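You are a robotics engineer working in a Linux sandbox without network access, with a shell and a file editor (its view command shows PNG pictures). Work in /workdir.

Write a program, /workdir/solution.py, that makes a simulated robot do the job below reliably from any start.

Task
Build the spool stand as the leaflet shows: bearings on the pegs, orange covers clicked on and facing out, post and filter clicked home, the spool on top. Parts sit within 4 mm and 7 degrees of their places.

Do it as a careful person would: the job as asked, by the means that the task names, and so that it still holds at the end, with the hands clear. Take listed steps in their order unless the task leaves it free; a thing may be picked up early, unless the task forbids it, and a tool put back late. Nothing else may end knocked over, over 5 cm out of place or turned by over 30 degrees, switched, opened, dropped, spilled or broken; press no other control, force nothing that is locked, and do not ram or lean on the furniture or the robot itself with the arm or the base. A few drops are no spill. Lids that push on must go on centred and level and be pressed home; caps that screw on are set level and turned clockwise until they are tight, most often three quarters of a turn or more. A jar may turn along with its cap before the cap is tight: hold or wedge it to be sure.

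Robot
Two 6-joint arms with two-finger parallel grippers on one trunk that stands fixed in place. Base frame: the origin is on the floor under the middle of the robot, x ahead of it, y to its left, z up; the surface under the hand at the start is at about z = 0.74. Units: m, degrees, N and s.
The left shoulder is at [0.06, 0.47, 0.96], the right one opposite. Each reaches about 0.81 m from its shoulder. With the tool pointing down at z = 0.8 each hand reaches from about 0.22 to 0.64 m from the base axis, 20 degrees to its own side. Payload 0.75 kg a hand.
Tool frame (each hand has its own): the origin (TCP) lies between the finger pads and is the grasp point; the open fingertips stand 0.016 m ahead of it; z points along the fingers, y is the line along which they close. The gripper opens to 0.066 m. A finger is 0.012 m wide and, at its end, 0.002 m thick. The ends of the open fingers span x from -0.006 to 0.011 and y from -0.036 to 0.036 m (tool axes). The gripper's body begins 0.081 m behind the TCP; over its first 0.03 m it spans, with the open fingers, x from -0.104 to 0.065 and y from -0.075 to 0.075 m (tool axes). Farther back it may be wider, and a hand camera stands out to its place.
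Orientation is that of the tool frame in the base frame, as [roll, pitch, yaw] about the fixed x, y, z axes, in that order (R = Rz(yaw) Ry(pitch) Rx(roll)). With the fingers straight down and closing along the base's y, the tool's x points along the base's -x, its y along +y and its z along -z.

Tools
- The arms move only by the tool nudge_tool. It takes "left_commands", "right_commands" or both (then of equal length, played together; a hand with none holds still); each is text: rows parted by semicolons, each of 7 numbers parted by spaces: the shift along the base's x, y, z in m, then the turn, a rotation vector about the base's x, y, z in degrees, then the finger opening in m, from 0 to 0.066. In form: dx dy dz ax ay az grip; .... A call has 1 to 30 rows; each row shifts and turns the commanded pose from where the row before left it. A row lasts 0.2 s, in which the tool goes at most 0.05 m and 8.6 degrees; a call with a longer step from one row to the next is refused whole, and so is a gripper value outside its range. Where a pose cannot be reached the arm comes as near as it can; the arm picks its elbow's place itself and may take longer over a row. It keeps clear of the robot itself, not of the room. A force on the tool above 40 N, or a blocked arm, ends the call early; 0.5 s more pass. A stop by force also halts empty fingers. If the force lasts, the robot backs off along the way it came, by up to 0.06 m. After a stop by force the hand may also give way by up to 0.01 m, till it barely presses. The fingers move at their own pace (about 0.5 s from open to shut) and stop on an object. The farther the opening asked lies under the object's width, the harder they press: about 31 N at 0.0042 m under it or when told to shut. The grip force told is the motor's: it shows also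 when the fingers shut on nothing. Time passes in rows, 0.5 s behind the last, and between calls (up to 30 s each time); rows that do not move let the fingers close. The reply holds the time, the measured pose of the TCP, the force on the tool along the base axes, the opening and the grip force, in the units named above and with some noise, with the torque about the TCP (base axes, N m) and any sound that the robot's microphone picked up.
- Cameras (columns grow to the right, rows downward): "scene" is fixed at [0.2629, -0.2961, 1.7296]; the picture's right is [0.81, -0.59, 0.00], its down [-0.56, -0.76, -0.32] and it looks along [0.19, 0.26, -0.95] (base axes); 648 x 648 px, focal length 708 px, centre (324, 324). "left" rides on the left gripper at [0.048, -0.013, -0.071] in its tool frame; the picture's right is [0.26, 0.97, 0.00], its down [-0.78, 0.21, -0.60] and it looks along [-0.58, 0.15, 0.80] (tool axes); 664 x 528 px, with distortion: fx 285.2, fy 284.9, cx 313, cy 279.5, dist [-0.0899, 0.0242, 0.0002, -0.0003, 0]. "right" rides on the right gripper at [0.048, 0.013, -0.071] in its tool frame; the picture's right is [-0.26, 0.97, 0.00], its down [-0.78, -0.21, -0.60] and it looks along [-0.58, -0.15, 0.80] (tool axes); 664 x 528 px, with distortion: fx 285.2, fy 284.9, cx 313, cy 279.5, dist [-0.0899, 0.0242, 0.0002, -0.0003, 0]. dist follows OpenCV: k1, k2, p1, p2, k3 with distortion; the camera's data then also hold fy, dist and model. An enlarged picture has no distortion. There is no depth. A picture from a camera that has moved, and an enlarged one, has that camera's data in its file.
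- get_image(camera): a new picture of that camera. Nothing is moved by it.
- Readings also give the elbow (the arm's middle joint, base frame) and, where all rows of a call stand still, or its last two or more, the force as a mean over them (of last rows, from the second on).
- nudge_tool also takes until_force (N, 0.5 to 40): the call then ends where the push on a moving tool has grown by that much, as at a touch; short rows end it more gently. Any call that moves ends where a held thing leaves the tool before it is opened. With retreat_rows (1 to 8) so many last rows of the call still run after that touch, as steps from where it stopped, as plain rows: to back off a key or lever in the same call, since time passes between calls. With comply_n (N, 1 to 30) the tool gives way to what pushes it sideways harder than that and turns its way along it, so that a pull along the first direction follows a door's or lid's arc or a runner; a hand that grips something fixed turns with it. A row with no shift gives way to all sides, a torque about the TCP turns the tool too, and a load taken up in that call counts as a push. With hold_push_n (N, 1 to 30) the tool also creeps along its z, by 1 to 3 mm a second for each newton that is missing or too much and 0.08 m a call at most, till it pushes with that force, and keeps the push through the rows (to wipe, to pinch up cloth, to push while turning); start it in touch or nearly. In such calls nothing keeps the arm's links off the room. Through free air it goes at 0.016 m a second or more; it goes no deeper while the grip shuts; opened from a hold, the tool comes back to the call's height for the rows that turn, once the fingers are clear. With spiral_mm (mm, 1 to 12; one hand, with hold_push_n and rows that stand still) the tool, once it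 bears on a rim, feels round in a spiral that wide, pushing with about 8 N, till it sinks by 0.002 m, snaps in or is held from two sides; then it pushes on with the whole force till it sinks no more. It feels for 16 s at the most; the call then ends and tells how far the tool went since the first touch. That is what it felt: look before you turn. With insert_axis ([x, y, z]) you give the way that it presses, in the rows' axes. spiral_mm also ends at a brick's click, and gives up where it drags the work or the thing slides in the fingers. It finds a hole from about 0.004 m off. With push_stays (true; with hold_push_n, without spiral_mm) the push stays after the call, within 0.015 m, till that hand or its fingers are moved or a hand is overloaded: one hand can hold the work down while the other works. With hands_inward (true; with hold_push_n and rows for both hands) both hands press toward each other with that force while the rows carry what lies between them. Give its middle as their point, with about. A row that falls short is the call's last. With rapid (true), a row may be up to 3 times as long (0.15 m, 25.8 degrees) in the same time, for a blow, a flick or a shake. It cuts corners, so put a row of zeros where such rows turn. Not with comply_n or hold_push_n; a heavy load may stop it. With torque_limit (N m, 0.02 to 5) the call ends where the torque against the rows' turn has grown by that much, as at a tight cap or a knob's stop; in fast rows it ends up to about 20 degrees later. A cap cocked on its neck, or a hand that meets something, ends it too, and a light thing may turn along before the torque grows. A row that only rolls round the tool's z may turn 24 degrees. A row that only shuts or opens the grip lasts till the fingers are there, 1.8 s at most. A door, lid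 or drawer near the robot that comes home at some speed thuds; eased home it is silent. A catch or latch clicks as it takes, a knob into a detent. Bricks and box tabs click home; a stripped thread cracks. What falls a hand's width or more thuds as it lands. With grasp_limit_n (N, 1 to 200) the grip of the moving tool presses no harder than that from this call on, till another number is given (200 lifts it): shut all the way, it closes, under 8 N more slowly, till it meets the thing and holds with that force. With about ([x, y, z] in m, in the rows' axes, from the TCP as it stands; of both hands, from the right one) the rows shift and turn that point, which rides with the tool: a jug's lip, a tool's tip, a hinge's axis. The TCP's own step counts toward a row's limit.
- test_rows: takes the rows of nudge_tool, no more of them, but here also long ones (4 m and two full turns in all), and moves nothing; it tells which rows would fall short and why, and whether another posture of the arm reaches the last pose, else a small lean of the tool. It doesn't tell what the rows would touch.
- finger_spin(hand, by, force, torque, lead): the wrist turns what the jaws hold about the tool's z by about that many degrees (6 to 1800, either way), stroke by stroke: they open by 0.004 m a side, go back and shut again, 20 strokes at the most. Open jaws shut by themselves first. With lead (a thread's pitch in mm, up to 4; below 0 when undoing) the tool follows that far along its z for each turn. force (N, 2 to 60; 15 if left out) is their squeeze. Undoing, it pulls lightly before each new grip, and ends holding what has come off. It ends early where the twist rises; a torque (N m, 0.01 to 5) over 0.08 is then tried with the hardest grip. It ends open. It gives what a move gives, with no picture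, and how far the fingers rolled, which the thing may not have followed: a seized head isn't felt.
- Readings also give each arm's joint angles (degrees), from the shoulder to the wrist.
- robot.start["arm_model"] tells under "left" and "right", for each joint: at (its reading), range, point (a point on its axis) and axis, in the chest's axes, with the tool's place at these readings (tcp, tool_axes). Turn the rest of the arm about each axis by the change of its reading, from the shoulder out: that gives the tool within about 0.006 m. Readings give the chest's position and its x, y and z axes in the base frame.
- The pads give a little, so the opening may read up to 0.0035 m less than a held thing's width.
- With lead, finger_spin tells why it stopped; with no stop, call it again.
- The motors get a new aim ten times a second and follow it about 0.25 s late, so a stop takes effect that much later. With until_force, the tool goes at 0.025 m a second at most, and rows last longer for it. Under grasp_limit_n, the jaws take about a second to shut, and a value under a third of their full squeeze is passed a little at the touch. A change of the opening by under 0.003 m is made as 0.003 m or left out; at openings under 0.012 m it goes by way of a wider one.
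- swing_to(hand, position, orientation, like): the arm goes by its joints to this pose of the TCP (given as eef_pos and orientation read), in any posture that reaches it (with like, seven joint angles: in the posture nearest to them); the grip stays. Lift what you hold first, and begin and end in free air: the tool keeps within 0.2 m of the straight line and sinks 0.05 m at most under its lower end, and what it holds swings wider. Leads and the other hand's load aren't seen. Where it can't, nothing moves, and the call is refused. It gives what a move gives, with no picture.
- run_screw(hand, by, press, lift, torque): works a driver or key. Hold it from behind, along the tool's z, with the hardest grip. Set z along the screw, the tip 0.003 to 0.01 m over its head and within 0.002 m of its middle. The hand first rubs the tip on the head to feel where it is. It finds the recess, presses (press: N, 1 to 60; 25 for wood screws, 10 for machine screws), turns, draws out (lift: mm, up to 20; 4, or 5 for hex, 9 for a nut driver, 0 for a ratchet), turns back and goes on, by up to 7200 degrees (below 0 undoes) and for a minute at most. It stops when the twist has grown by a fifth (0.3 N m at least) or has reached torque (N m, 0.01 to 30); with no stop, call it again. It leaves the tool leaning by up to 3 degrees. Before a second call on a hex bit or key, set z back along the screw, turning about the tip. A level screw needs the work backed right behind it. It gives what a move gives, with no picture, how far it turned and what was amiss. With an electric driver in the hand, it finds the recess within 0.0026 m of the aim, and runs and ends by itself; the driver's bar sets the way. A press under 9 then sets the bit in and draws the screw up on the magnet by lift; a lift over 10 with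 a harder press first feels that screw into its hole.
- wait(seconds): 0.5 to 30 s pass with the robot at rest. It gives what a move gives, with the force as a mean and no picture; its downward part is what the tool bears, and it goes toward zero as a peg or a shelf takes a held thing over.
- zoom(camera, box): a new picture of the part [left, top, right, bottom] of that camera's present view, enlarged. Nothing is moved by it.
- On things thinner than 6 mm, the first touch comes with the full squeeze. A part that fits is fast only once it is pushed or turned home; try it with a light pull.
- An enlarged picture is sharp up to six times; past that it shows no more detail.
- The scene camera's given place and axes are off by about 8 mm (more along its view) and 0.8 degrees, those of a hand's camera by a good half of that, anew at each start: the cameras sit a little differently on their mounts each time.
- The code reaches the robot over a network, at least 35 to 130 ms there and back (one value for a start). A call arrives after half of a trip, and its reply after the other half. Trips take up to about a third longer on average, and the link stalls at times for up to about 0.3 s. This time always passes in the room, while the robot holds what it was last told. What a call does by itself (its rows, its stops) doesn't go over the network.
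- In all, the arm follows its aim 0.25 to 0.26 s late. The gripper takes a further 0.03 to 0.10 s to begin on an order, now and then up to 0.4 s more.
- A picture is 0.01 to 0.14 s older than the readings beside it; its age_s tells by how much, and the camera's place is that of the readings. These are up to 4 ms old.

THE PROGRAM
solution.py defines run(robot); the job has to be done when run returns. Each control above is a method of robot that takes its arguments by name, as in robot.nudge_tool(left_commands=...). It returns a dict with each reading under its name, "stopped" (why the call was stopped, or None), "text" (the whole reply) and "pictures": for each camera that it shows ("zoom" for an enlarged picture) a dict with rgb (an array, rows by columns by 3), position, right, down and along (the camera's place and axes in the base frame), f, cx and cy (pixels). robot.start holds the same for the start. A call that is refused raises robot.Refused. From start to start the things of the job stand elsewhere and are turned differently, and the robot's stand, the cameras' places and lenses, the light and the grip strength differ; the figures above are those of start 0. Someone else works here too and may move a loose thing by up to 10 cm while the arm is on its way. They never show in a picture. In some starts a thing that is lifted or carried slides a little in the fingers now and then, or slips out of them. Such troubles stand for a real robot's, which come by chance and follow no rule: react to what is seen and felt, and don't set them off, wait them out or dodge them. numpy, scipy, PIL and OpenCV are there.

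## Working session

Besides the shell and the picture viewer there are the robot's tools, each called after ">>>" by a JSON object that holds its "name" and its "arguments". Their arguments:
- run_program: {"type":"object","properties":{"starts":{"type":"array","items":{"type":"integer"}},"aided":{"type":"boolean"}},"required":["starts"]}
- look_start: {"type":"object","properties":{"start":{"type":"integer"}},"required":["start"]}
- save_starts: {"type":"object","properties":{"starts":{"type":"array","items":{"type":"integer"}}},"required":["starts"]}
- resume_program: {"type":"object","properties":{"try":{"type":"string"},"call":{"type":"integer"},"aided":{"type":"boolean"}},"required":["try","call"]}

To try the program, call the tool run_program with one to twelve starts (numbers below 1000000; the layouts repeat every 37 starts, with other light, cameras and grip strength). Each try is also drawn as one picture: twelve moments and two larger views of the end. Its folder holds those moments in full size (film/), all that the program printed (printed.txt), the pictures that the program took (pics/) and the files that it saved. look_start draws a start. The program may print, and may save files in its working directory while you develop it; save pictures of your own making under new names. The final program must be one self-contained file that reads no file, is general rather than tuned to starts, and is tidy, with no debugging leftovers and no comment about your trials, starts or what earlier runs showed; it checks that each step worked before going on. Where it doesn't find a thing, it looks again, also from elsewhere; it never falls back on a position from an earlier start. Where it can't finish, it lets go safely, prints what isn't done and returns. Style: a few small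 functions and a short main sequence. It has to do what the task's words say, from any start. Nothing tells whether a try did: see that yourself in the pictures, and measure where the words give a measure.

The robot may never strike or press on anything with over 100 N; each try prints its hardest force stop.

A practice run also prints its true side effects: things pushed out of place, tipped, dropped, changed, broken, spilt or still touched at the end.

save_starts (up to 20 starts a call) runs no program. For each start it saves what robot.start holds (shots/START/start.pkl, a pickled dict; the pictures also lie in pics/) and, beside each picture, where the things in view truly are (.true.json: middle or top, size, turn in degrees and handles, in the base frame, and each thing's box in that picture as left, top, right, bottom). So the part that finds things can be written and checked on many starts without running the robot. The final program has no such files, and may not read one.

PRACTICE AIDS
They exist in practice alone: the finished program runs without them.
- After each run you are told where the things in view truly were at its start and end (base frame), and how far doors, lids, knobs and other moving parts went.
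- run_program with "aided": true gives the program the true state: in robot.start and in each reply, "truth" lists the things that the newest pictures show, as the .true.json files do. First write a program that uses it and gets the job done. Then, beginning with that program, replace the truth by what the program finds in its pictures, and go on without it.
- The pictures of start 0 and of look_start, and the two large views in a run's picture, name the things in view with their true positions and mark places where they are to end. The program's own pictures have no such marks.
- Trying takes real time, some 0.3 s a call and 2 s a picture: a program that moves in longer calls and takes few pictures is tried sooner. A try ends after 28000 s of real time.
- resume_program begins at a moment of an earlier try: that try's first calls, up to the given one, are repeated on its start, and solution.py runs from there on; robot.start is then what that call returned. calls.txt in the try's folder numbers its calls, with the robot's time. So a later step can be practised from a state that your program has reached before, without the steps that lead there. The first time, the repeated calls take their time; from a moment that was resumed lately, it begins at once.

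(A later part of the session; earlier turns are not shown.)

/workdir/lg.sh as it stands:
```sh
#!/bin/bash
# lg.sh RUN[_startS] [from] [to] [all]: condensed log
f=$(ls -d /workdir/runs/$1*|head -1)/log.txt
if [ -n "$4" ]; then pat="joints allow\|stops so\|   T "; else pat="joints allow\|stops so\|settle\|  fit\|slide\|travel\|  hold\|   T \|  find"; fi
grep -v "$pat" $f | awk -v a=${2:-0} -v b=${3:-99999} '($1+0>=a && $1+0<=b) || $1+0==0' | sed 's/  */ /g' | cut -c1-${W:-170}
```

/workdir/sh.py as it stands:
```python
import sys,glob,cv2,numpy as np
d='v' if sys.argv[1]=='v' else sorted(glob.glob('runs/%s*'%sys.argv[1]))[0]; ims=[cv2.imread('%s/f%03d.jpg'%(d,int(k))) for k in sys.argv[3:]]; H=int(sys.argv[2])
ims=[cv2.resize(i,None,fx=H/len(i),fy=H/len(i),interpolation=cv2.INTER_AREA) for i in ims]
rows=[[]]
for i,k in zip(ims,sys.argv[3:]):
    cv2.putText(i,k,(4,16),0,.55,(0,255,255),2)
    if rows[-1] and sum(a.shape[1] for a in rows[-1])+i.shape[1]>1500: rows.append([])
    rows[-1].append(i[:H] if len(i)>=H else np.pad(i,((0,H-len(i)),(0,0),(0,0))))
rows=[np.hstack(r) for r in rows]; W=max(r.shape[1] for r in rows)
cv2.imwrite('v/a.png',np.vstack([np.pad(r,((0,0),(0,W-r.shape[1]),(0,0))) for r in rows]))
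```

```bash
cd /workdir && W=220 ./lg.sh 043_start3 500 560 all | cut -c1-220
```

```text
 500 254 fit f118 cov 0.97 fin 0.57 fin 0.90
 503 254 settle right True miss [-0.3 -0.1 -0.8 -0.1 1. 0.4] F [-0.2 0.5 -1.9]
 504 254 grip right 0 7.8 F [-2.8 -4. -0.2]
 505 254 grip left 40 40.2 F [-8.2 5. 1.5]
 506 254 slide left [437.3 60.9 921. ] miss [ 2.2 0.6 -2.8 0.2 0.3 0. ] F [ 1.5 -0.9 -6.7]
 507 254 travel left [ 290. 400. 1040.] miss [-0.7 -1.9 -0.1 -0.2 0.3 0. ] q [ 18. -24. 118. -1. 84. 18.]
 508 254 fit f119 cov 0.88 cov[ 0.9 -0. -0.2 -0. 0.6 -0.2]
 508 254 hold right at [ -4.4 -21.8 4.5] z [-0. 1. 0.] y [-0. 0. -1.] w 9 tw 0
 508 254 route cover 0.5 1 at [ -4.4 -21.8 4.5] z [-0. 1. 0.] y [-0. 0. -1.] w 9 tw 0 => None
 510 254 travel right [ 463.3 -346.2 856.3] miss [-1.7 0.5 -2.5 0.3 0. 0.3] q [ 16. 21. 102. 3. 56. 13.]
 511 255 fit f120 bas 0.96 fra 0.91 fra 0.88 bea 0.45 cov 0.96 fra[ 0.4 0.2 0.9 1.7 -0. 0. ]
 513 255 travel left [456.8 -3.8 958. ] miss [ 0.3 1.2 4.2 -0.2 -0.7 -0. ] q [ 37. 42. 92. 131. 67. 31.]
 514 255 slide right [ 462.8 -344.3 811.3] miss [ 0.4 -1.2 -0. -0.1 0.3 -0.4] F [2.2 0.3 4.3]
 515 256 fit f121 bas 0.89 fra 0.93 fra 0.89 bea 0.58 bea 0.55 fra[ 0.3 0.5 0.6 1. -0.1 -0. ] fra[-0.2 0.5 0.6 1.1 0. -0.1] L[-2.1 1.5 -0.7 -0.1 -0.8 0. ]
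 517 257 fit f122 bas 0.88 fra 0.89 fra 0.92 bea 0.56 cov 0.90 fin 0.71 fra[ 0.4 0.5 0.8 4. -0. -0. ]
 517 257 MISS [ 0.1 1.1 12.5 -2.5 -0.5 0.2] tilt 92 94
 518 257 slide right [ 463.2 -341.6 810.5] miss [ 0.2 -0.5 -0.6 -0.2 -0.2 -0.3] F [2.7 1.2 2.7]
 518 257 settle right True miss [ 0.3 -0.6 -0.7 -0.2 -0.2 -0.3] F [2.7 1.2 2.7]
 520 259 fit f123 bas 0.89 fra 0.88 fra 0.90 bea 0.56 cov 0.90 fin 0.74 fra[ 0.4 0.5 0.8 3.8 -0. 0. ]
 520 259 MISS [ 0.1 -0.8 8.8 0. -0.3 0.2] tilt 94 94
 522 259 settle right False miss [-1.1 -0.5 -0.6 0.5 0.1 0. ] F [-2.5 -0.9 -1.9]
 524 261 fit f124 bas 0.88 fra 0.82 fra 0.89 bea 0.50 cov 0.88 bea 0.29 fin 0.64 fra[0.5 0.5 0.7 3.4 0.3 0.2]
 524 261 MISS [-0.5 -0.8 6. 1.1 -0.3 0.1] tilt 95 93
 526 261 settle right False miss [-0.8 -0.7 -1. 0.4 -0.4 0.1] F [-5.6 -1.6 1.9]
 528 263 fit f125 bas 0.88 fra 0.83 fra 0.90 bea 0.60 cov 0.90 bea 0.29 fin 0.82 fra[ 0.4 0.6 0.6 3.3 -0.1 0. ]
 528 263 MISS [-1.3 -0.5 5. 0.1 0.4 0.1] tilt 93 93
 529 263 settle right True miss [-0.5 -0.5 -0.2 0.5 -0.2 -0.1] F [ 0.5 -0.2 -2. ]
 531 264 fit f126 bas 0.87 fra 0.85 fra 0.89 bea 0.58 cov 0.89 bea 0.55 fin 0.80 fra[ 0.4 0.4 -0.4 1.6 -0.3 0. ]
 531 264 MISS [-0.5 -0.7 3.9 2.1 -0. 0.2] tilt 94 92
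 533 264 settle right False miss [ 0.2 -1.5 0.4 0.3 -1. -0.3] F [-7.2 -3. 1.6]
 535 266 fit f127 bas 0.88 fra 0.79 fra 0.88 bea 0.56 cov 0.86 bea 0.62 fin 0.83 fra[ 0.4 0.3 -0.9 0.4 -0.5 0.1]
 535 266 MISS [0.3 0.1 3.5 1.4 0.1 1. ] tilt 92 90
 537 266 settle right False miss [-0. -2.7 -0. 0.5 -1.1 0.1] F [ 5.3 0.9 -1. ]
 539 268 fit f128 bas 0.88 fra 0.80 fra 0.88 bea 0.52 bea 0.56 cov 0.89 fin 0.82 fra[ 0.3 0.4 -0.6 0.6 -0.9 0.3]
 539 268 MISS [-0. -0.1 3.3 0.3 0.5 1. ] tilt 91 91
 541 268 settle right False miss [ 0.2 -2.2 -0.1 0.7 -1. 0.2] F [ 2.8 -0.4 -1.6]
 543 269 fit f129 bas 0.88 fra 0.80 fra 0.89 bea 0.57 cov 0.88 bea 0.62 fin 0.80 fra[ 0.4 0.3 -0.7 0.5 -0.9 0.1]
 543 269 MISS [-0. -0.1 3.4 0.9 0.3 0.9] tilt 91 90
 548 269 settle right False miss [-0.5 -0.3 -0.2 0.3 -0.8 -0.2] F [ 2. 0. -5.1]
 550 270 fit f130 bas 0.88 fra 0.81 fra 0.89 bea 0.63 cov 0.91 bea 0.55 fin 0.82 fra[ 0.4 0.4 -0.3 1. -0.5 0. ]
 550 270 MISS [-0.7 -0. 4.4 -0.2 -0.6 0.9] tilt 91 91
 552 271 settle right False miss [-0.2 -0.8 0.1 0.3 -1. -0.1] F [ 5.3 0.9 -2.2]
 554 272 fit f131 bas 0.89 fra 0.80 fra 0.88 bea 0.59 cov 0.90 bea 0.58 fin 0.82
 554 272 MISS [-0.1 -0.1 3.3 0.7 0.2 0.8] tilt 91 91
 556 272 settle right False miss [-0.1 -2.4 -0.1 0.8 -0.8 -0.2] F [ 2.4 -0.7 -3.1]
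 558 273 fit f132 bas 0.88 fra 0.80 fra 0.88 bea 0.64 cov 0.89 bea 0.62 fin 0.80 fra[ 0.2 0.3 -0.9 0.2 -0.8 0.2]
 558 273 MISS [-0.1 -0.1 3.6 1.1 -0.1 0.7] tilt 91 90
 560 274 settle right False miss [-0.2 -2.8 -0.2 0.3 -0.9 -0.2] F [ 2.4 0. -2.9]
```

```bash
cd /workdir && W=200 ./lg.sh 043_start3 1000 1720 | grep -v "grip\|offsets" | cut -c1-130 | awk 'NR<45 || (NR>45 && (!/MISS/ || NR%3==0))'
```

```text
1014 425 route cover 3.5 -1 at [ 9.8 -15.3 4.6] z [-1. 0.3 0. ] y [-0. -0. -1.] w 9 tw 0 => at [-3.6 22. 4.5] z [-0. -1. 0.] y [0.
1031 427 route cover 0.5 1 at [-4.6 22. 4.5] z [ 0. -1. -0.] y [ 0. -0. 1.] w 9 tw 0 => None
1039 430 MISS [ 1.6 0.6 12.2 -3.7 0.1 -1.3] tilt 90 94
1045 431 MISS [ 0.2 -0.3 7. 1.2 -0.3 0.3] tilt 94 93
1049 433 MISS [-0.4 -0.2 6.1 -1. 0.4 0.8] tilt 93 94
1053 434 MISS [-1. 0.3 4.4 -1.3 -0. 0.4] tilt 94 96
1057 436 MISS [0.3 0. 3.3 1.8 0.1 0.3] tilt 95 93
1061 437 MISS [ 0. -0.1 3.4 1.7 0. 0.9] tilt 94 92
1065 439 MISS [ 0. -0.3 4.1 1.5 -0.2 1.3] tilt 93 92
1069 440 MISS [ 0. -0.2 4. 0.4 0.4 1.5] tilt 93 92
1073 442 MISS [-0.1 -0. 4.1 -1. -0. 0.9] tilt 93 94
1076 444 MISS [-0.2 -0.1 3.1 1. 0.3 0.6] tilt 94 93
1080 445 MISS [-0.1 -0.2 3.4 0.6 0.1 0.6] tilt 94 93
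1084 447 MISS [-0.1 -0.2 3.2 0.8 0.2 0.6] tilt 94 93
1091 448 MISS [ 0. -0.2 3.5 0.6 -0. 0.7] tilt 93 93
1098 450 MISS [-0.6 0.3 4.3 -2.6 -0.6 1. ] tilt 93 96
1102 451 MISS [0.8 0.6 4.1 2. 0.3 0.1] tilt 95 93
1106 452 MISS [ 0.8 -0.1 3.9 1.8 0.1 1. ] tilt 94 92
1113 454 MISS [ 0. -0.4 3.9 0.9 0.3 1.2] tilt 93 92
1120 456 MISS [-0.5 0.1 6.6 -1.9 -0.1 1.2] tilt 92 94
1124 457 MISS [-0.1 0. 3.2 1.1 -0.2 0.4] tilt 94 93
1128 459 MISS [ 0. -0.2 3.2 0.9 0.3 0.7] tilt 93 92
1132 460 MISS [ 0. -0.3 3.4 0.9 0.3 0.8] tilt 93 92
1139 462 MISS [-0.6 0.4 4.4 -2.9 -0.7 1.1] tilt 92 95
1143 463 MISS [ 0.3 -0.4 3.1 1.2 0.2 0.2] tilt 95 94
1147 464 MISS [ 0.1 -0.5 3.1 0.7 0.4 0.3] tilt 94 94
1151 466 MISS [ 0. -0.5 3.2 0.4 0.4 0.4] tilt 94 94
1158 467 MISS [ 0. -0.5 3.4 0.4 0.2 0.4] tilt 94 94
1165 468 MISS [-0.4 0.2 4.8 -2.2 -0.7 0.6] tilt 94 96
1169 470 MISS [ 0.5 0.1 3.8 2.6 0.2 -0.2] tilt 96 93
1173 472 MISS [ 1.2 -0.8 4.3 2.9 0.1 0.9] tilt 94 91
1177 473 MISS [-0.1 -0.2 1.7 -1.3 -0.2 0.3] tilt 91 93
1179 473 TROUBLE the cover does not go in < start_in < g
1211 490 SURVEY base[ 438. -302. 760.] choc[ 495. -528. 750.] spoo[ 496. -529. 817.] leaf[ 835. -224. 872.] rack[ 488. -106. 746.]
1211 490 route cover 0.6 1 at [-4.4 21.9 4.6] z [ 0. -1. -0.] y [ 0. -0. 1.] w 9 tw 0 => None
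1219 494 MISS [ 1. 2.6 12.4 -4.4 -0.4 -1.6] tilt 91 95
1222 496 MISS [ 0.1 0.1 7.4 1. -0.5 0.2] tilt 95 94
1226 497 MISS [-0.6 0.4 4.9 -0.8 0.1 0.6] tilt 95 96
1230 499 MISS [ 0.7 0.9 4.7 -0.5 0.6 0.6] tilt 96 96
1234 500 MISS [ 0.6 1. 4.9 -0.2 -0.2 0.5] tilt 96 96
1241 502 MISS [-1.1 -1.4 7.3 2.7 -0. -0.2] tilt 96 93
1249 503 MISS [ 0.1 1.1 5.8 -2.2 -0.2 1.3] tilt 94 96
1253 505 MISS [ 1.2 -0.1 4.5 1. 0.3 0.6] tilt 96 95
1257 506 MISS [1.3 0.1 4.6 0.1 0.1 0.7] tilt 96 96
1273 513 MISS [ 0.1 0.7 5.2 -0.2 0.7 -0.1] tilt 96 96
1285 518 MISS [-0.1 -0.5 3.3 0.9 0.4 0.7] tilt 95 94
1300 523 MISS [ 0. -0.1 5. -1.2 -0.1 1.4] tilt 94 95
1312 527 MISS [ 0.2 -0.2 3.1 1.2 0.5 0.8] tilt 94 93
1327 530 MISS [ 0. -0.2 3. 1.1 0.5 0.6] tilt 94 93
1342 534 MISS [-0.1 -0. 2.9 1.2 0. 0.4] tilt 95 94
1352 537 TROUBLE the cover does not go in < start_in < g
1364 538 SET DOWN right
1389 555 recognise cover [ 230. -628. 745.] -> 0.43 [ 225. -610. 754.] up [-0. 1. -0.] x [0.2 1. ]
1392 556 recognise cover [350. -64. 745.] -> 0.83 [346. -53. 754.] up [-0. 1. 0.] x [0.7 0.7]
1392 556 SURVEY base[ 437. -303. 760.] choc[ 495. -528. 750.] spoo[ 495. -530. 817.] leaf[ 835. -224. 872.] rack[ 489. -106. 746.]
1392 558 route cover 2.4 1 at [ 3.6 22. 4.5] z [-0. -1. 0.] y [ 0. 0. -1.] w 9 tw 0 => None
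1395 558 TROUBLE the cover is not where it was < approach < take
1443 590 recognise cover [329. -29. 745.] -> 0.82 [345. -53. 754.] up [-0. 1. 0.] x [0.7 0.7]
1443 590 SURVEY base[ 437. -303. 761.] choc[ 495. -528. 750.] spoo[ 493. -530. 818.] leaf[ 835. -224. 872.] rack[ 488. -108. 746.]
1443 591 route cover 3.3 1 at [ 3.6 19. 4.5] z [-0. -1. 0.] y [ 0. 0. -1.] w 9 tw 0 => None
1455 592 route cover 1.5 1 at [ 4.4 20.6 4.5] z [-0. -1. 0.] y [-0. -0. -1.] w 9 tw 0 => None
1468 596 MISS [ 0.4 1.2 5.6 -0.8 0.4 -0.7] tilt 93 94
1483 600 MISS [-0.4 0.2 6.3 -2.2 -0.3 0.6] tilt 91 94
1495 605 MISS [-0.8 0.5 5.7 1.4 0.1 1.4] tilt 91 90
1513 609 MISS [ 0.4 -0.3 5.9 1.1 -0.1 0.3] tilt 92 91
1528 614 MISS [-0.8 -0.6 5.6 -0.8 -0.2 0.7] tilt 90 91
1543 619 MISS [-0.9 -0.4 5.9 1.1 0. -0.1] tilt 91 90
1561 624 MISS [-0.8 0.2 5.5 -1. -0. 0.2] tilt 91 92
1583 629 MISS [ 0.3 0.6 5.6 0.7 0.1 -0. ] tilt 92 91
1598 634 MISS [-0.5 0.4 5.4 -1.7 0.1 0.8] tilt 90 92
1616 638 MISS [ 0.2 0.9 6.1 -1.3 0.1 0.2] tilt 91 92
1622 639 TROUBLE the cover does not go in < start_in < g
1655 652 SURVEY base[ 437. -304. 761.] choc[ 495. -528. 750.] spoo[ 493. -530. 818.] leaf[ 835. -224. 872.] rack[ 488. -108. 746.]
1655 652 route cover 1.7 1 at [ 4.4 20.5 4.5] z [-0. -1. -0.] y [-0. 0. -1.] w 9 tw 0 => None
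1663 654 TROUBLE the base is not where it was < sight_stand < offer
1675 655 SET DOWN right
1700 676 recognise cover [ 228. -629. 744.] -> 0.46 [ 223. -610. 754.] up [-0. 1. -0.] x [0.2 1. ]
1702 678 recognise cover [ 228. -511. 745.] -> 0.27 [ 243. -540. 754.] up [-0. 1. 0.] x [0. 1.]
1704 678 recognise cover [ 238. -437. 745.] -> 0.00 [ 238. -437. 745.] up [-0. -0. 1.] x [0. 1.]
1707 685 recognise cover [331. -33. 754.] -> 0.00 [331. -33. 754.] up [-0. 1. -0.] x [0.7 0.7]
1710 686 recognise cover [ 223. -606. 754.] -> 0.36 [ 227. -632. 744.] up [-0. 0. -1.] x [0.2 1. ]
1712 687 recognise cover [ 227. -630. 744.] -> 0.44 [ 221. -611. 754.] up [-0. 1. -0.] x [0.2 1. ]
1712 687 SURVEY base[ 437. -304. 761.] choc[ 495. -528. 750.] spoo[ 494. -532. 818.] leaf[ 835. -224. 872.] rack[ 488. -108. 746.]
1712 687 TROUBLE a cover is not in sight < pick_one < fetch
1714 687 snap f338
1714 687 dev stop
```

```bash
cd /workdir && python3 sh.py 043_start3 500 128 129 && cat v/ins.py
```

```text
import sys,glob,re,numpy as np
for d in sorted(sum([glob.glob('/workdir/runs/%s*'%r) for r in sys.argv[2:]],[])):
    s=[]; last=''
    for l in open(d+'/log.txt'):
        if 'MISS' in l:
            v=np.array(l.split('[')[1].split(']')[0].split(),float); s.append('%.1f(%.1f/%.0f/%s)'%(v[2],np.hypot(*v[:2]),np.hypot(*v[3:5]),l.split()[-1]))
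        elif 'TROUBLE' in l: s.append('T')
        elif ' grip ' in l and s:
            if s[-1][-1]==')' and 'slide' in last and float(l.split()[4])>0 : s.append('['+' '.join(last.split('miss')[1].replace('[',' ').split()[:3])+']')
            s.append('g%.0f'%float(l.split()[5]))
        elif 'DONE' in l:
            if l.split()[4]==sys.argv[1]:
                s=' '.join(s); print(d[-7:],l.split()[3],len(re.findall(r'\(',s)),'T' if 'T' in s else '',s[-145:])
            s=[]
        last=l
```

View /workdir/v/a.png

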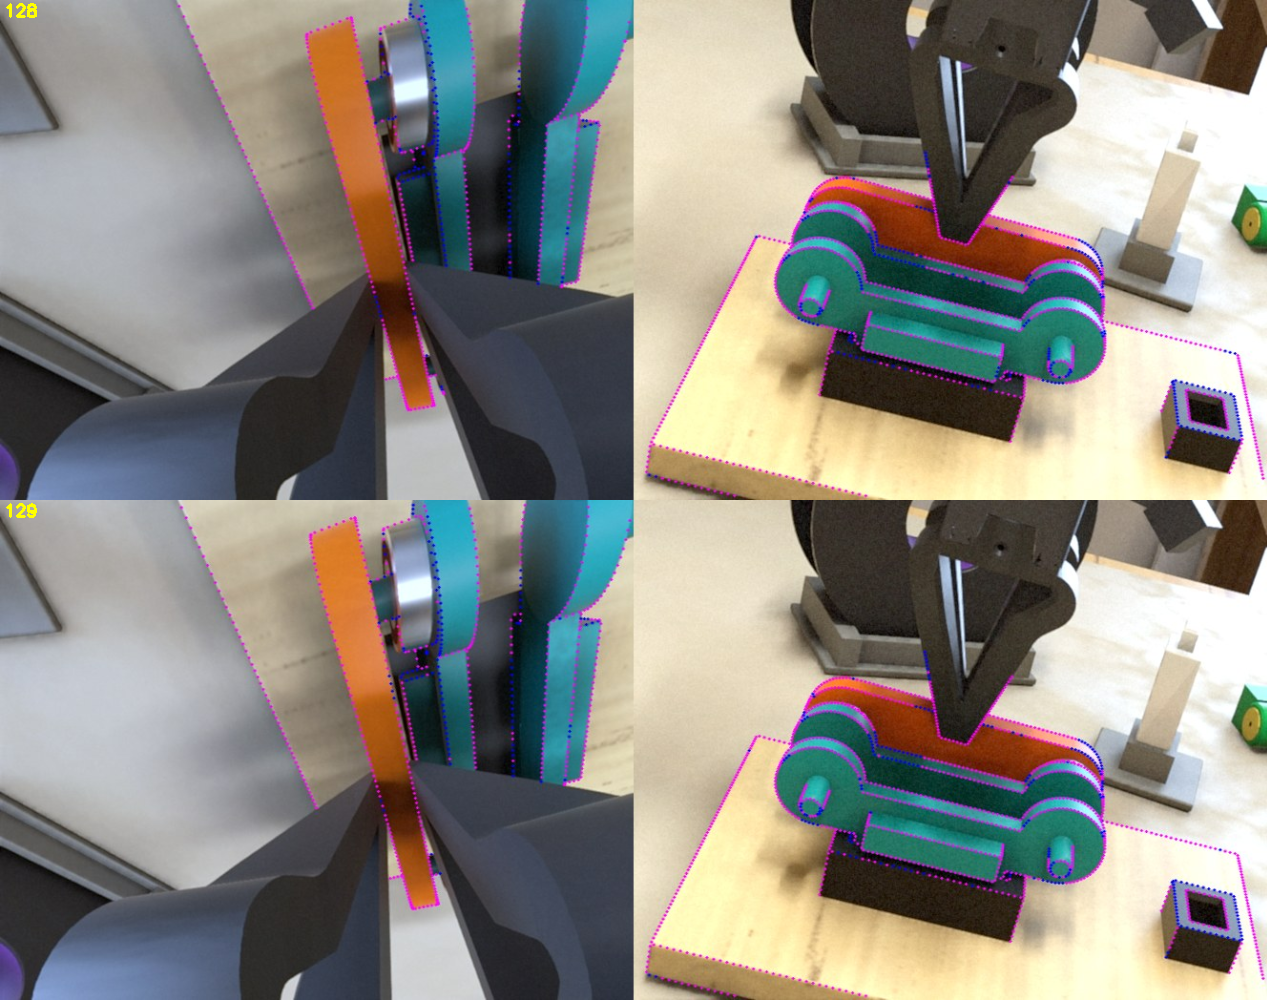

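```bash
cd /workdir && W=200 ./lg.sh 043_start5 60 360 | grep -v "grip\|offsets" | cut -c1-130
```

```text
 68 73 route frame 3.9 -1 at [ -0. -24.6 20.9] z [ 0. 0.3 -1. ] y [-1. 0. -0.] w 50 tw 0 => at [3.6 5. 7.6] z [-0. -1. 0.] y [ 0. 
 95 75 route frame 1.0 1 at [3. 4.6 7.4] z [ 0. -1. 0.] y [ 0. -0. -1.] w 15 tw 0 => None
 103 78 MISS [-1.1 -0.7 23.9 0.3 3.1 1. ] tilt 93 0
 107 79 MISS [-0.3 0.9 22.3 0.2 -0.5 -0. ] tilt 90 0
 111 80 MISS [-0.2 -0.4 20.4 -0.2 -0.6 -0.1] tilt 89 0
 115 81 MISS [ 0.2 -1.4 16.5 -0.6 -1. -0.3] tilt 89 0
 119 82 MISS [-0.8 1.4 16.1 0.1 -0.8 0.1] tilt 89 0
 127 83 MISS [-0.7 0.2 19.6 -0.2 -0.8 0.2] tilt 89 0
 131 84 MISS [-0.6 -0.1 16.8 -0.5 -1.1 -0.2] tilt 89 0
 135 85 MISS [-0.9 0.4 16.6 -0.3 -1.1 -0.2] tilt 89 0
 139 85 MISS [-1.2 1.1 14.8 -0.2 -1.1 -0.2] tilt 89 0
 147 86 MISS [-0.1 -0.6 17.9 -0.3 -0.1 0.1] tilt 90 0
 150 87 MISS [-0.3 -0.2 16.5 -0.1 -0. 0.1] tilt 90 0
 154 88 MISS [-0.4 -0.2 16.5 -0.1 -0. 0.1] tilt 90 0
 158 89 MISS [-0.6 0.2 16.5 -0. -0. 0.1] tilt 90 0
 165 90 MISS [-0. 0.5 16.5 -0. -0.1 0.1] tilt 90 0
 172 91 MISS [-0. 0.5 16.5 -0. -0.1 0.1] tilt 90 0
 179 92 MISS [-0. 0.5 16.5 -0. -0.2 0.1] tilt 90 0
 186 93 MISS [-0. 0.5 16.5 -0. -0.2 0.1] tilt 90 0
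 193 93 MISS [-0. 0.5 16.5 -0. -0.2 0.1] tilt 90 0
 200 94 MISS [-0.1 0.5 16.5 -0. -0.3 0.1] tilt 90 0
 207 95 MISS [-0.1 0.5 16.5 -0. -0.3 0.1] tilt 90 0
 214 96 MISS [-0. 0.5 16.6 -0. -0.3 0.1] tilt 90 0
 221 97 MISS [-0.1 0.5 16.6 -0. -0.4 0.1] tilt 90 0
 228 98 MISS [-0.1 0.5 16.6 -0. -0.4 0.1] tilt 90 0
 235 99 MISS [-0.1 0.5 16.6 -0. -0.4 0.1] tilt 90 0
 242 100 MISS [-0.1 0.6 16.6 -0. -0.5 -0.2] tilt 90 0
 249 101 MISS [-0.1 0.6 16.6 -0. -0.5 -0.2] tilt 90 0
 256 102 MISS [-0.1 0.5 16.6 -0. -0.4 0.2] tilt 90 0
 263 102 MISS [-0.1 0.6 16.6 -0. -0.5 -0.1] tilt 90 0
 270 103 MISS [-0.1 0.6 16.7 -0. -0.4 -0.1] tilt 90 0
 277 104 MISS [-0.1 0.6 16.7 -0. -0.5 -0.1] tilt 90 0
 282 104 TROUBLE the frame does not go in < start_in < g
 313 124 SURVEY base[ 446. -138. 759.] choc[ 461. -284. 750.] spoo[ 461. -284. 817.] leaf[ 764. -110. 873.] rack[531. 135. 746.] f
 313 124 route frame 0.7 1 at [3. 5.5 7.4] z [-0. -1. -0.] y [-0. 0. -1.] w 15 tw 0 => None
 320 127 MISS [ 0.2 0.5 24.7 -0.9 2.3 0.1] tilt 92 0
 326 128 MISS [-0.5 0.3 20.1 -0.6 -0.3 0.1] tilt 90 0
 330 128 MISS [-0.6 0.5 19. -0.7 -0.4 -0.2] tilt 90 0
 334 129 MISS [-0.6 0.7 17.1 -0.9 -0.5 0.1] tilt 90 0
 338 130 MISS [-0.1 0.1 14.8 -1.2 -0.9 -0.1] tilt 89 0
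 342 131 MISS [ 0.3 -0.2 10.5 -0.5 -0.5 -0.1] tilt 90 0
 346 132 MISS [-0.2 0.6 2.7 -0.6 -0.7 -0.1] tilt 89 0
 350 134 MISS [-0.3 0.5 0.1 -0.3 -0.7 -0.1] tilt 89 0
 354 135 MISS [-0.1 0.3 -0. 0. -0.1 0. ] tilt 90 0
 354 135 DONE 0 frame
 354 138 route frame 5.9 -1 at [-42.6 0. 20.5] z [ 0. 0. -1.] y [ 0. -1. 0.] w 28 tw 0 => at [0.4 7.4 7.6] z [-0.3 -1. 0. ] y [0. 
```

```bash
cd /workdir && W=200 ./lg.sh 043_start18 312 1000 | grep -v "grip\|offsets" | cut -c1-130 | awk 'NR<40 || (!/MISS/ || NR%3==0)'
```

```text
 312 128 DONE 2 bearing
 312 135 route bearing 7.1 -1 at [10.2 5.9 9.1] z [-0.6 -0.4 -0.7] y [-0.5 0.9 0. ] w 22 tw 0 => None
 332 135 route bearing 4.2 -1 at [9.5 5.5 8.4] z [-0.6 -0.4 -0.7] y [-0.5 0.9 -0. ] w 22 tw 0 => None
 339 138 MISS [-2.5 0.2 18. -0.5 0.5 -0.2] tilt 92 92
 345 139 MISS [-0.5 -0.3 17.1 1.6 -0.7 0.2] tilt 92 90
 349 141 MISS [-0.3 -0.7 16.9 1.8 -1. -0.2] tilt 92 90
 353 142 MISS [ 0.3 -0.7 16.2 2.4 -0.5 0.6] tilt 92 90
 357 143 MISS [ 0.5 -1.4 15.8 2.8 -0.5 0.4] tilt 93 90
 365 144 MISS [ 0.2 -1.2 15.2 3.2 -0.4 0.2] tilt 93 90
 369 146 MISS [-0.4 -1.5 14.8 3.2 -0.2 -0.2] tilt 93 90
 373 147 MISS [ 0.1 -1.6 14.4 4.1 -0.3 0.1] tilt 94 90
 381 149 MISS [ 1.3 -5.7 18.1 4.6 -0.5 -0.7] tilt 95 90
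 384 150 MISS [ 0.6 0.6 16.7 -0. -0.4 0. ] tilt 90 90
 388 151 MISS [ 0.7 -0. 16.8 -0. -0.3 0.1] tilt 90 90
 392 152 MISS [ 0.5 0. 16.9 -0.2 -0. 0.4] tilt 90 90
 399 153 MISS [ 0.8 0.3 16.6 -0.1 -0.2 0.3] tilt 90 90
 405 154 MISS [ 0.3 -0.1 17.8 -0.7 -0.1 0.4] tilt 89 90
 409 155 MISS [-0.4 0.6 16.7 0.1 -0.1 -0. ] tilt 90 90
 413 157 MISS [-0.9 0.1 17.1 -0. 0.1 0.1] tilt 90 90
 417 158 MISS [-0.2 0.2 16.9 -0.1 0.2 0.4] tilt 90 90
 424 159 MISS [-0.3 0.3 16.8 0.1 -0. 0.1] tilt 90 90
 431 160 MISS [ 0.4 -0.7 17.6 -0.4 -0.2 0.1] tilt 90 90
 435 161 MISS [-0.1 0.9 16.5 0.1 -0.2 -0. ] tilt 90 90
 439 162 MISS [ 0.2 -3.1 16. -0.4 -0.3 0.4] tilt 90 90
 444 163 MISS [ 0.1 -0.1 15.2 1.2 0.1 0. ] tilt 91 90
 448 164 MISS [-0.4 -0.1 15.5 0.9 0.1 -0.3] tilt 91 90
 452 166 MISS [ 0.1 0.9 14.3 1.5 -0.1 -0.2] tilt 92 90
 456 167 MISS [-0.4 0.6 14.7 1.3 0.1 -0.2] tilt 91 90
 460 168 MISS [-0.3 0.7 14.7 1.4 0. -0.3] tilt 91 90
 467 169 MISS [-1.7 1.3 14.1 1.8 0.2 -0.7] tilt 92 90
 475 170 MISS [-0.7 -0.3 13.7 2.4 0.2 -0.6] tilt 92 90
 479 171 MISS [-0.9 -0.6 13.3 2.8 0.6 -0.3] tilt 93 90
 483 173 MISS [-0.7 -0.5 13.2 2.8 0.6 -0.2] tilt 93 90
 488 173 TROUBLE the bearing does not go in < start_in < g
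 519 194 SURVEY base[ 424. -233. 758.] choc[ 605. -430. 750.] spoo[ 605. -430. 817.] leaf[ 811. -192. 873.] rack[562. 45. 746.] co
 519 194 route bearing 4.9 -1 at [ 2.8 10.6 8.5] z [-0.2 -0.7 -0.7] y [-1. 0.3 0. ] w 22 tw 0 => None
 527 197 MISS [ 0.3 -1.4 19.7 0.2 -0.4 0.3] tilt 91 90
 532 199 MISS [-1.7 -0.6 17.1 0.1 0. 1.1] tilt 91 90
 540 200 MISS [-0.3 0.3 15.2 -0.1 -1.1 0.6] tilt 91 91
 552 204 MISS [-0.4 0.3 15.1 0.1 -0.9 1. ] tilt 91 91
 567 209 MISS [-0.2 0.1 15.2 0.2 -1. 1. ] tilt 91 91
 582 213 MISS [-0.1 0.1 15.2 -0.3 -1.1 0.9] tilt 90 91
 594 217 MISS [-0.1 1.4 14.2 0.3 -1.2 0.8] tilt 91 91
 612 221 MISS [-0. 0.8 14.6 0.1 -0.8 1.5] tilt 91 91
 631 224 MISS [ 0.2 0.5 14.8 -1.2 -0.9 1.7] tilt 89 91
 646 228 MISS [-0.3 -0.1 15.6 -1.3 -0.8 1.6] tilt 89 91
 658 231 MISS [ 0.8 0.4 14.3 -0.9 -1.3 1.7] tilt 90 91
 673 235 MISS [ 0.2 1.1 14.2 -0.9 -1.3 1.4] tilt 90 91
 675 235 TROUBLE the bearing does not go in < start_in < g
 707 253 SURVEY base[ 424. -233. 758.] choc[ 605. -430. 750.] spoo[ 605. -430. 817.] leaf[ 811. -192. 873.] rack[562. 45. 746.] co
 707 255 route bearing 5.0 -1 at [7.7 7.7 8.6] z [-0.5 -0.5 -0.7] y [-0.7 0.7 0. ] w 22 tw 0 => None
 723 261 MISS [ 0.2 -0.2 17.2 -0.6 -0.1 0.4] tilt 90 91
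 739 265 MISS [ 0.7 0.4 16.4 -0.4 -0.4 0.5] tilt 90 91
 757 269 MISS [-0.1 -0.1 17.4 -0.4 0.2 0.6] tilt 90 91
 769 273 MISS [ 1. 0.6 16.6 -0.3 -0.4 -0.2] tilt 90 91
 789 278 MISS [ 1.2 -1. 16.3 0.9 -1.4 0.6] tilt 91 90
 813 282 MISS [ 0.7 -1.4 17.7 2.3 -1.3 -0.3] tilt 93 90
 831 286 MISS [ 0.9 0. 17.4 -0.2 0.4 -0.7] tilt 90 91
 843 290 MISS [ 0.4 1.1 14. 1.5 -1.4 0.4] tilt 92 91
 855 294 MISS [ 0.4 0.6 14.7 1. -1.1 0.4] tilt 92 91
 874 298 MISS [-0.1 -0.3 15.9 0.7 -0.9 0.4] tilt 91 91
 876 298 TROUBLE the bearing does not go in < start_in < g
 888 302 SET DOWN left
 911 325 SURVEY base[ 424. -233. 758.] choc[ 605. -430. 750.] spoo[ 607. -430. 817.] leaf[ 811. -192. 873.] rack[562. 46. 746.] co
 911 330 route bearing 2.4 1 at [11.3 6.5 -3.6] z [-0.9 -0.5 0. ] y [-0.5 0.9 0. ] w 22 tw 0 => None
 926 331 route bearing 0.6 1 at [12.3 7.3 -4.7] z [-0.9 -0.5 0. ] y [-0.5 0.9 -0. ] w 22 tw 0 => None
 934 334 MISS [-2.4 -0.8 17.4 -3.7 1.1 -0.4] tilt 87 90
 950 338 MISS [-0.3 -0.4 12. 2.7 0.6 -0.5] tilt 90 87
 996 343 DONE 3 bearing
 996 361 route cover 7.8 1 at [-31.4 0. 19. ] z [-0. 0. -1.] y [0. 1. 0.] w 28 tw 0 => at [ 8.7 15.1 4.5] z [-1. -0.3 0. ] y [0. 0
```

```bash
cd /workdir && W=200 ./lg.sh 043_start14 719 1000 | grep -v "grip\|offsets" | cut -c1-130
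```

```text
 719 258 DONE 5 bearing
 719 262 route bearing 5.3 -1 at [-0.4 -0.7 13.6] z [-0.1 -0.2 -1. ] y [ 0.9 -0.5 0. ] w 22 tw 0 => at [-11.7 6.7 -2.4] z [ 0.8 -0
 731 265 route bearing 4.4 -1 at [-0.5 -0.7 13.9] z [-0.1 -0.2 -1. ] y [ 0.9 -0.5 0. ] w 22 tw 0 => at [-11.7 6.7 -2.4] z [ 0.8 -0
 754 266 route bearing 1.0 1 at [-12.3 7.1 -1.5] z [ 0.8 -0.5 0.2] y [0.5 0.9 0. ] w 22 tw 0 => None
 762 271 MISS [-1.9 2. 21.4 -0. 0.2 0. ] tilt 92 92
 766 272 MISS [ 0.2 -0.1 16.8 0.1 0.3 0.4] tilt 92 92
 770 273 MISS [-1. 0.9 14. 0.9 -0. -0. ] tilt 93 92
 774 275 MISS [ 0.5 0.7 13.2 0.9 -0.4 0.3] tilt 93 92
 778 277 MISS [-0.2 0.7 12.9 2.9 -0.5 0. ] tilt 94 91
 782 278 MISS [-0.3 0.7 13. 2.8 -0.4 0. ] tilt 93 91
 789 280 MISS [-0. -0.2 16.1 1.8 -0.8 0.1] tilt 92 91
 793 281 MISS [ 1.1 -0.4 15.7 2.1 -0.6 0.3] tilt 93 91
 801 283 MISS [-0.1 0.6 13.8 1.8 -1.2 -0. ] tilt 93 91
 805 285 MISS [ 1.6 -0.1 14.2 3.1 -1. 0.6] tilt 93 90
 809 287 MISS [ 0.5 0.2 13.8 3.2 -1.1 0.4] tilt 93 90
 816 288 MISS [-0.4 -0.2 16. 2.8 -0.6 0.2] tilt 93 90
 820 289 MISS [ 0.4 0.5 12.9 3.8 -1. 0.4] tilt 94 90
 824 291 MISS [ 0.4 0.5 12.9 3.8 -1. 0.4] tilt 94 90
 828 293 MISS [ 0.4 0.5 12.9 3.9 -1. 0.3] tilt 94 90
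 835 294 MISS [-0.3 0. 15. 3.3 -0.9 0.2] tilt 93 90
 839 296 MISS [ 0.6 0.2 14.1 3.7 -0.7 0.5] tilt 94 90
 843 298 MISS [ 0.2 0.1 12.7 6. -0.8 0.1] tilt 94 88
 847 299 MISS [ 0.2 0.2 12.7 5.1 -0.9 -1. ] tilt 93 88
 851 301 MISS [ 0.2 0.2 12.7 5.2 -1.5 -1.1] tilt 93 88
 858 302 MISS [ 0.7 0.6 13.4 2.7 -2. -0.7] tilt 93 90
 862 304 MISS [-0.4 0.9 13.3 3.1 -0.7 -0.9] tilt 93 90
 866 306 MISS [ 0.2 0.7 13. 3.2 -0.6 -0.9] tilt 93 90
 873 307 MISS [ 0.5 0.2 15.1 2.5 -0.7 -0.8] tilt 92 90
 877 308 MISS [-0.1 0.5 13.8 2.9 -0.7 -0.9] tilt 93 90
 881 310 MISS [-0.2 0.6 13. 4.3 -0.2 -0.9] tilt 93 89
 885 311 MISS [-0.4 0.8 13. 3.9 -0.4 -1.1] tilt 93 89
 889 313 MISS [-0.5 0.8 13. 3.8 -0.5 -1.1] tilt 93 89
 896 315 MISS [-0.5 0.2 15. 2.3 -0.4 -1.1] tilt 92 90
 900 316 MISS [-0.3 0.7 13.1 3.3 -0.4 -1. ] tilt 93 90
 902 317 TROUBLE the bearing does not go in < start_in < g
 933 337 SURVEY base[ 565. -163. 758.] choc[ 538. -423. 750.] spoo[ 538. -423. 817.] leaf[768. -99. 873.] rack[456. 110. 746.] cov
 933 337 route bearing 0.7 1 at [ 3.6 13.8 1.6] z [-0.3 -0.9 -0.2] y [-1. 0.3 0. ] w 22 tw 0 => None
 941 341 MISS [ 0.7 1.9 19.7 0.5 -0.3 0.8] tilt 90 90
 944 342 MISS [ 0.7 0.4 17.1 0.2 0.1 0.1] tilt 90 90
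 948 344 MISS [-0.2 0.9 16. 0.6 0.2 -0.2] tilt 90 90
 952 345 MISS [-0. 0.3 14. 1.1 -0.1 -0.3] tilt 91 90
 956 346 MISS [-0.6 0.9 13.2 1.6 0.1 -0.5] tilt 91 90
 960 348 MISS [ 0.8 0. 12.7 2.8 -0. -0.3] tilt 91 88
 964 349 MISS [ 0. -0.1 12.2 4.4 -0.2 -0.6] tilt 91 87
 968 351 MISS [-0. 0. 12.3 4.9 -0.8 -0.4] tilt 92 87
 972 352 MISS [-0. -0.1 12.2 4.9 -1.1 -0.3] tilt 92 87
 976 353 MISS [ 0. -0.1 12.2 5. -1.3 -0.3] tilt 97 92
```

```bash
cd /workdir && W=220 ./lg.sh 043_start5 140 182 all | cut -c1-180; W=220 ./lg.sh 043_start18 332 400 all | cut -c1-200
```

```text
 145 86 settle right False miss [-0.7 -0.1 -0.4 -0.3 0.4 0. ] F [15.9 12.2 -0.1]
 147 86 fit f032 bas 0.97 fra 0.81 fin 0.94 fra[-0.1 0.1 0.1 -1.2 -0. 0. ]
 147 86 MISS [-0.1 -0.6 17.9 -0.3 -0.1 0.1] tilt 90 0
 148 86 settle right True miss [-0.3 0.3 1. 0. 0.1 0.1] F [-12.6 -9.7 0.7]
 150 87 fit f033 bas 0.97 fra 0.80 fin 0.94 fra[ 0. 0.1 -0. -1.2 0. 0. ]
 150 87 MISS [-0.3 -0.2 16.5 -0.1 -0. 0.1] tilt 90 0
 152 87 settle right False miss [-0.2 0.4 2.5 0.1 0.1 0.1] F [ 0. -0.3 3.1]
 154 88 fit f034 bas 0.96 fra 0.81 fin 0.94 fra[-0. 0.1 -0. -1.2 -0. 0. ]
 154 88 MISS [-0.4 -0.2 16.5 -0.1 -0. 0.1] tilt 90 0
 156 88 settle right False miss [ 0.1 0.5 2.5 -0.1 -0. 0.1] F [-0.4 -0.3 3.1]
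 158 89 fit f035 bas 0.97 fra 0.80 fin 0.93 fra[-0. 0.1 -0. -1.1 0. 0. ]
 158 89 MISS [-0.6 0.2 16.5 -0. -0. 0.1] tilt 90 0
 163 89 settle right False miss [ 0.5 0.2 -1.5 -0.1 0. 0.2] F [-0.8 -1.6 0. ]
 165 90 fit f036 bas 0.97 fra 0.81 fin 0.93 fra[ 0. 0.1 -0. -1.1 -0. 0. ]
 165 90 MISS [-0. 0.5 16.5 -0. -0.1 0.1] tilt 90 0
 170 90 settle right False miss [ 0.5 0.1 -1.5 -0.1 0. 0.1] F [-1.9 0.7 0.4]
 172 91 fit f037 bas 0.96 fra 0.79 fin 0.93 fra[-0. 0.1 0. -1. 0. 0. ]
 172 91 MISS [-0. 0.5 16.5 -0. -0.1 0.1] tilt 90 0
 177 91 settle right False miss [ 0.5 0.1 -1.5 -0.1 -0. 0.1] F [-0.9 -0.2 0.3]
 179 92 fit f038 bas 0.96 fra 0.81 fin 0.94 fra[-0. 0.1 0. -1. -0. 0. ]
 179 92 MISS [-0. 0.5 16.5 -0. -0.2 0.1] tilt 90 0
 332 135 fit f074 bea 0.96 bea[-0.1 -0. -1. -0. -0.5 0. ]
 332 135 hold left at [9.5 5.5 8.4] z [-0.6 -0.4 -0.7] y [-0.5 0.9 -0. ] w 22 tw 0
 332 135 route bearing 4.2 -1 at [9.5 5.5 8.4] z [-0.6 -0.4 -0.7] y [-0.5 0.9 -0. ] w 22 tw 0 => None
 333 135 travel left [ 357.9 -180.2 838.6] miss [-1.5 -0.9 4.7 -0.5 -0.4 -0.4] q [ 62. 56. 56. 36. 19. -64.]
 334 136 fit f075 bas 0.94 fra 0.81 fra 0.91 bea 0.62 bea 0.88 bas[ 2.3 -1.1 0. 0. 0. 0.2] fra[ 0.3 0.4 1.2 2.7 0.1 -0. ] L[ 2.4 -1.6 3. 0.6 0.4 -0.2]
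 335 137 travel right [ 305.3 -400.3 961.4] miss [ 1. 1.5 -2.4 0.2 0.4 -0.3] q [-34. 5. 153. 79. 89. 19.]
 336 137 slide left [ 358.5 -179.8 797.7] miss [ 2.2 -1.3 0.4 -0.2 -0.1 0.1] F [-9.1 15. 4.5]
 337 137 fit f076 bas 0.93 fra 0.95 fra 0.91 bea 0.75 fra[ 0.8 0.8 1.1 2.4 -0.4 -0.1] R[ 3.1 2.7 1.8 0.2 -0.6 0.3]
 339 138 fit f077 bas 0.97 fra 0.87 fra 0.95 bea 0.95 bea 0.65 fin 0.95 fra[0.1 0.3 1.1 2.4 0.1 0.2] bea[-0.3 0.1 0.8 -0. 1.1 -0. ] R[-3.3 -0. 0.4 -0.1 0.4 0. ]
 339 138 MISS [-2.5 0.2 18. -0.5 0.5 -0.2] tilt 92 92
 340 138 slide left [ 358.2 -182.6 798.3] miss [-0.5 0.1 -3. 0.2 0.2 0. ] F [-5.3 8.9 4.5]
 343 138 settle left True miss [ 0.3 -0.6 0.4 0.5 0.2 -0.2] F [ 1.1 -1.7 -2.3]
 345 139 fit f078 bas 0.95 fra 0.85 fra 0.96 bea 0.95 bea 0.52 fin 0.95
 345 139 MISS [-0.5 -0.3 17.1 1.6 -0.7 0.2] tilt 92 90
 347 139 settle left False miss [ 0.1 2.1 -0.4 -1.9 -0.1 -1.1] F [-2.1 2.8 -0.3]
 349 141 fit f079 bas 0.95 fra 0.81 fra 0.96 bea 0.96 bea 0.57 fin 0.93
 349 141 MISS [-0.3 -0.7 16.9 1.8 -1. -0.2] tilt 92 90
 351 141 settle left False miss [-0.5 1.8 -0.8 -2.5 0.6 -0.4] F [ 9.8 -13.6 -4. ]
 353 142 fit f080 bas 0.95 fra 0.85 fra 0.96 bea 0.95 bea 0.57 fin 0.93
 353 142 MISS [ 0.3 -0.7 16.2 2.4 -0.5 0.6] tilt 92 90
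 355 142 settle left False miss [-0.6 2. -1.3 -2.9 0.4 -0.6] F [ 3.1 -6.3 -3.1]
 357 143 fit f081 bas 0.95 fra 0.82 fra 0.96 bea 0.96 bea 0.52 fin 0.94
 357 143 MISS [ 0.5 -1.4 15.8 2.8 -0.5 0.4] tilt 93 90
 363 143 settle left False miss [-0.1 1.1 -1.4 -3.2 0.1 -0.5] F [ 3. -2.1 -3. ]
 365 144 fit f082 bas 0.95 fra 0.84 fra 0.96 bea 0.95 bea 0.52 fin 0.94
 365 144 MISS [ 0.2 -1.2 15.2 3.2 -0.4 0.2] tilt 93 90
 367 144 settle left False miss [ 0.7 1.7 -0.1 -3.7 -0.1 -0.4] F [ 5.7 -9. -4.3]
 369 146 fit f083 bas 0.95 fra 0.84 fra 0.95 bea 0.94 bea 0.52 fin 0.94 L[ 1.3 -0.3 0.7 -0.2 -0. -0. ]
 369 146 MISS [-0.4 -1.5 14.8 3.2 -0.2 -0.2] tilt 93 90
 371 146 settle left False miss [-0.6 2.4 -2.9 -3.8 -0. -0.2] F [ 10. -14.1 -6.4]
 373 147 fit f084 bas 0.95 fra 0.85 fra 0.96 bea 0.94 bea 0.52 fin 0.93 L[-1.1 0.4 -0.6 0.1 0.1 0. ]
 373 147 MISS [ 0.1 -1.6 14.4 4.1 -0.3 0.1] tilt 94 90
 379 147 settle left False miss [-1.7 3.2 -4.8 -4.7 -0.4 -0.6] F [ 7.8 -11.7 -6.1]
 381 149 fit f085 bas 0.94 fra 0.81 fra 0.95 bea 0.95 bea 0.52 fin 0.92 bas[-1. 0.3 0. 0. 0. -0.1] L[ 1.2 -0.2 0.3 -0.2 -0.1 0. ]
 381 149 MISS [ 1.3 -5.7 18.1 4.6 -0.5 -0.7] tilt 95 90
 382 149 slide left [ 357.5 -184.8 799.1] miss [ 0.1 1.6 -0.1 0.4 -0.1 0. ] F [-9.2 18. 4. ]
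 382 149 settle left True miss [ 0.1 1.7 -0.1 0.4 -0.1 0. ] F [-9.2 18. 4. ]
 384 150 fit f086 bas 0.94 fra 0.84 fra 0.95 bea 0.95 bea 0.52 fin 0.94 bas[ 1.2 -0.5 -0. -0. -0. 0.1] L[-1.5 -0.1 -0. 0.3 -0.2 -0. ] R[ 0.1 -0.1 0.9 0.1 0.1 -0.1]
 384 150 MISS [ 0.6 0.6 16.7 -0. -0.4 0. ] tilt 90 90
 386 150 settle left False miss [-0.5 2.2 -0.1 -0.1 0.1 -0.2] F [ 7. -12.7 -1.9]
 388 151 fit f087 bas 0.94 fra 0.85 fra 0.95 bea 0.96 bea 0.57 fin 0.95
 388 151 MISS [ 0.7 -0. 16.8 -0. -0.3 0.1] tilt 90 90
 390 151 settle left False miss [-0.5 2.6 -0.1 0. 0.4 0. ] F [-4.7 6.2 0.8]
 392 152 fit f088 bas 0.94 fra 0.85 fra 0.96 bea 0.96 bea 0.52 fin 0.94 fra[ 0.1 -0.1 0. -0. 0.8 0.2]
 392 152 MISS [ 0.5 0. 16.9 -0.2 -0. 0.4] tilt 90 90
 397 152 settle left False miss [-0.8 -1.8 0.5 0.1 0.2 -0.2] F [-4.5 5.6 2. ]
 399 153 fit f089 bas 0.94 fra 0.83 fra 0.95 bea 0.95 bea 0.52 fin 0.94
 399 153 MISS [ 0.8 0.3 16.6 -0.1 -0.2 0.3] tilt 90 90
```

```bash
cd /workdir && python3 sh.py 043_start18 500 86 && cp v/a.png v/b.png; python3 sh.py 043_start5 500 37
```

```text
(no output)
```

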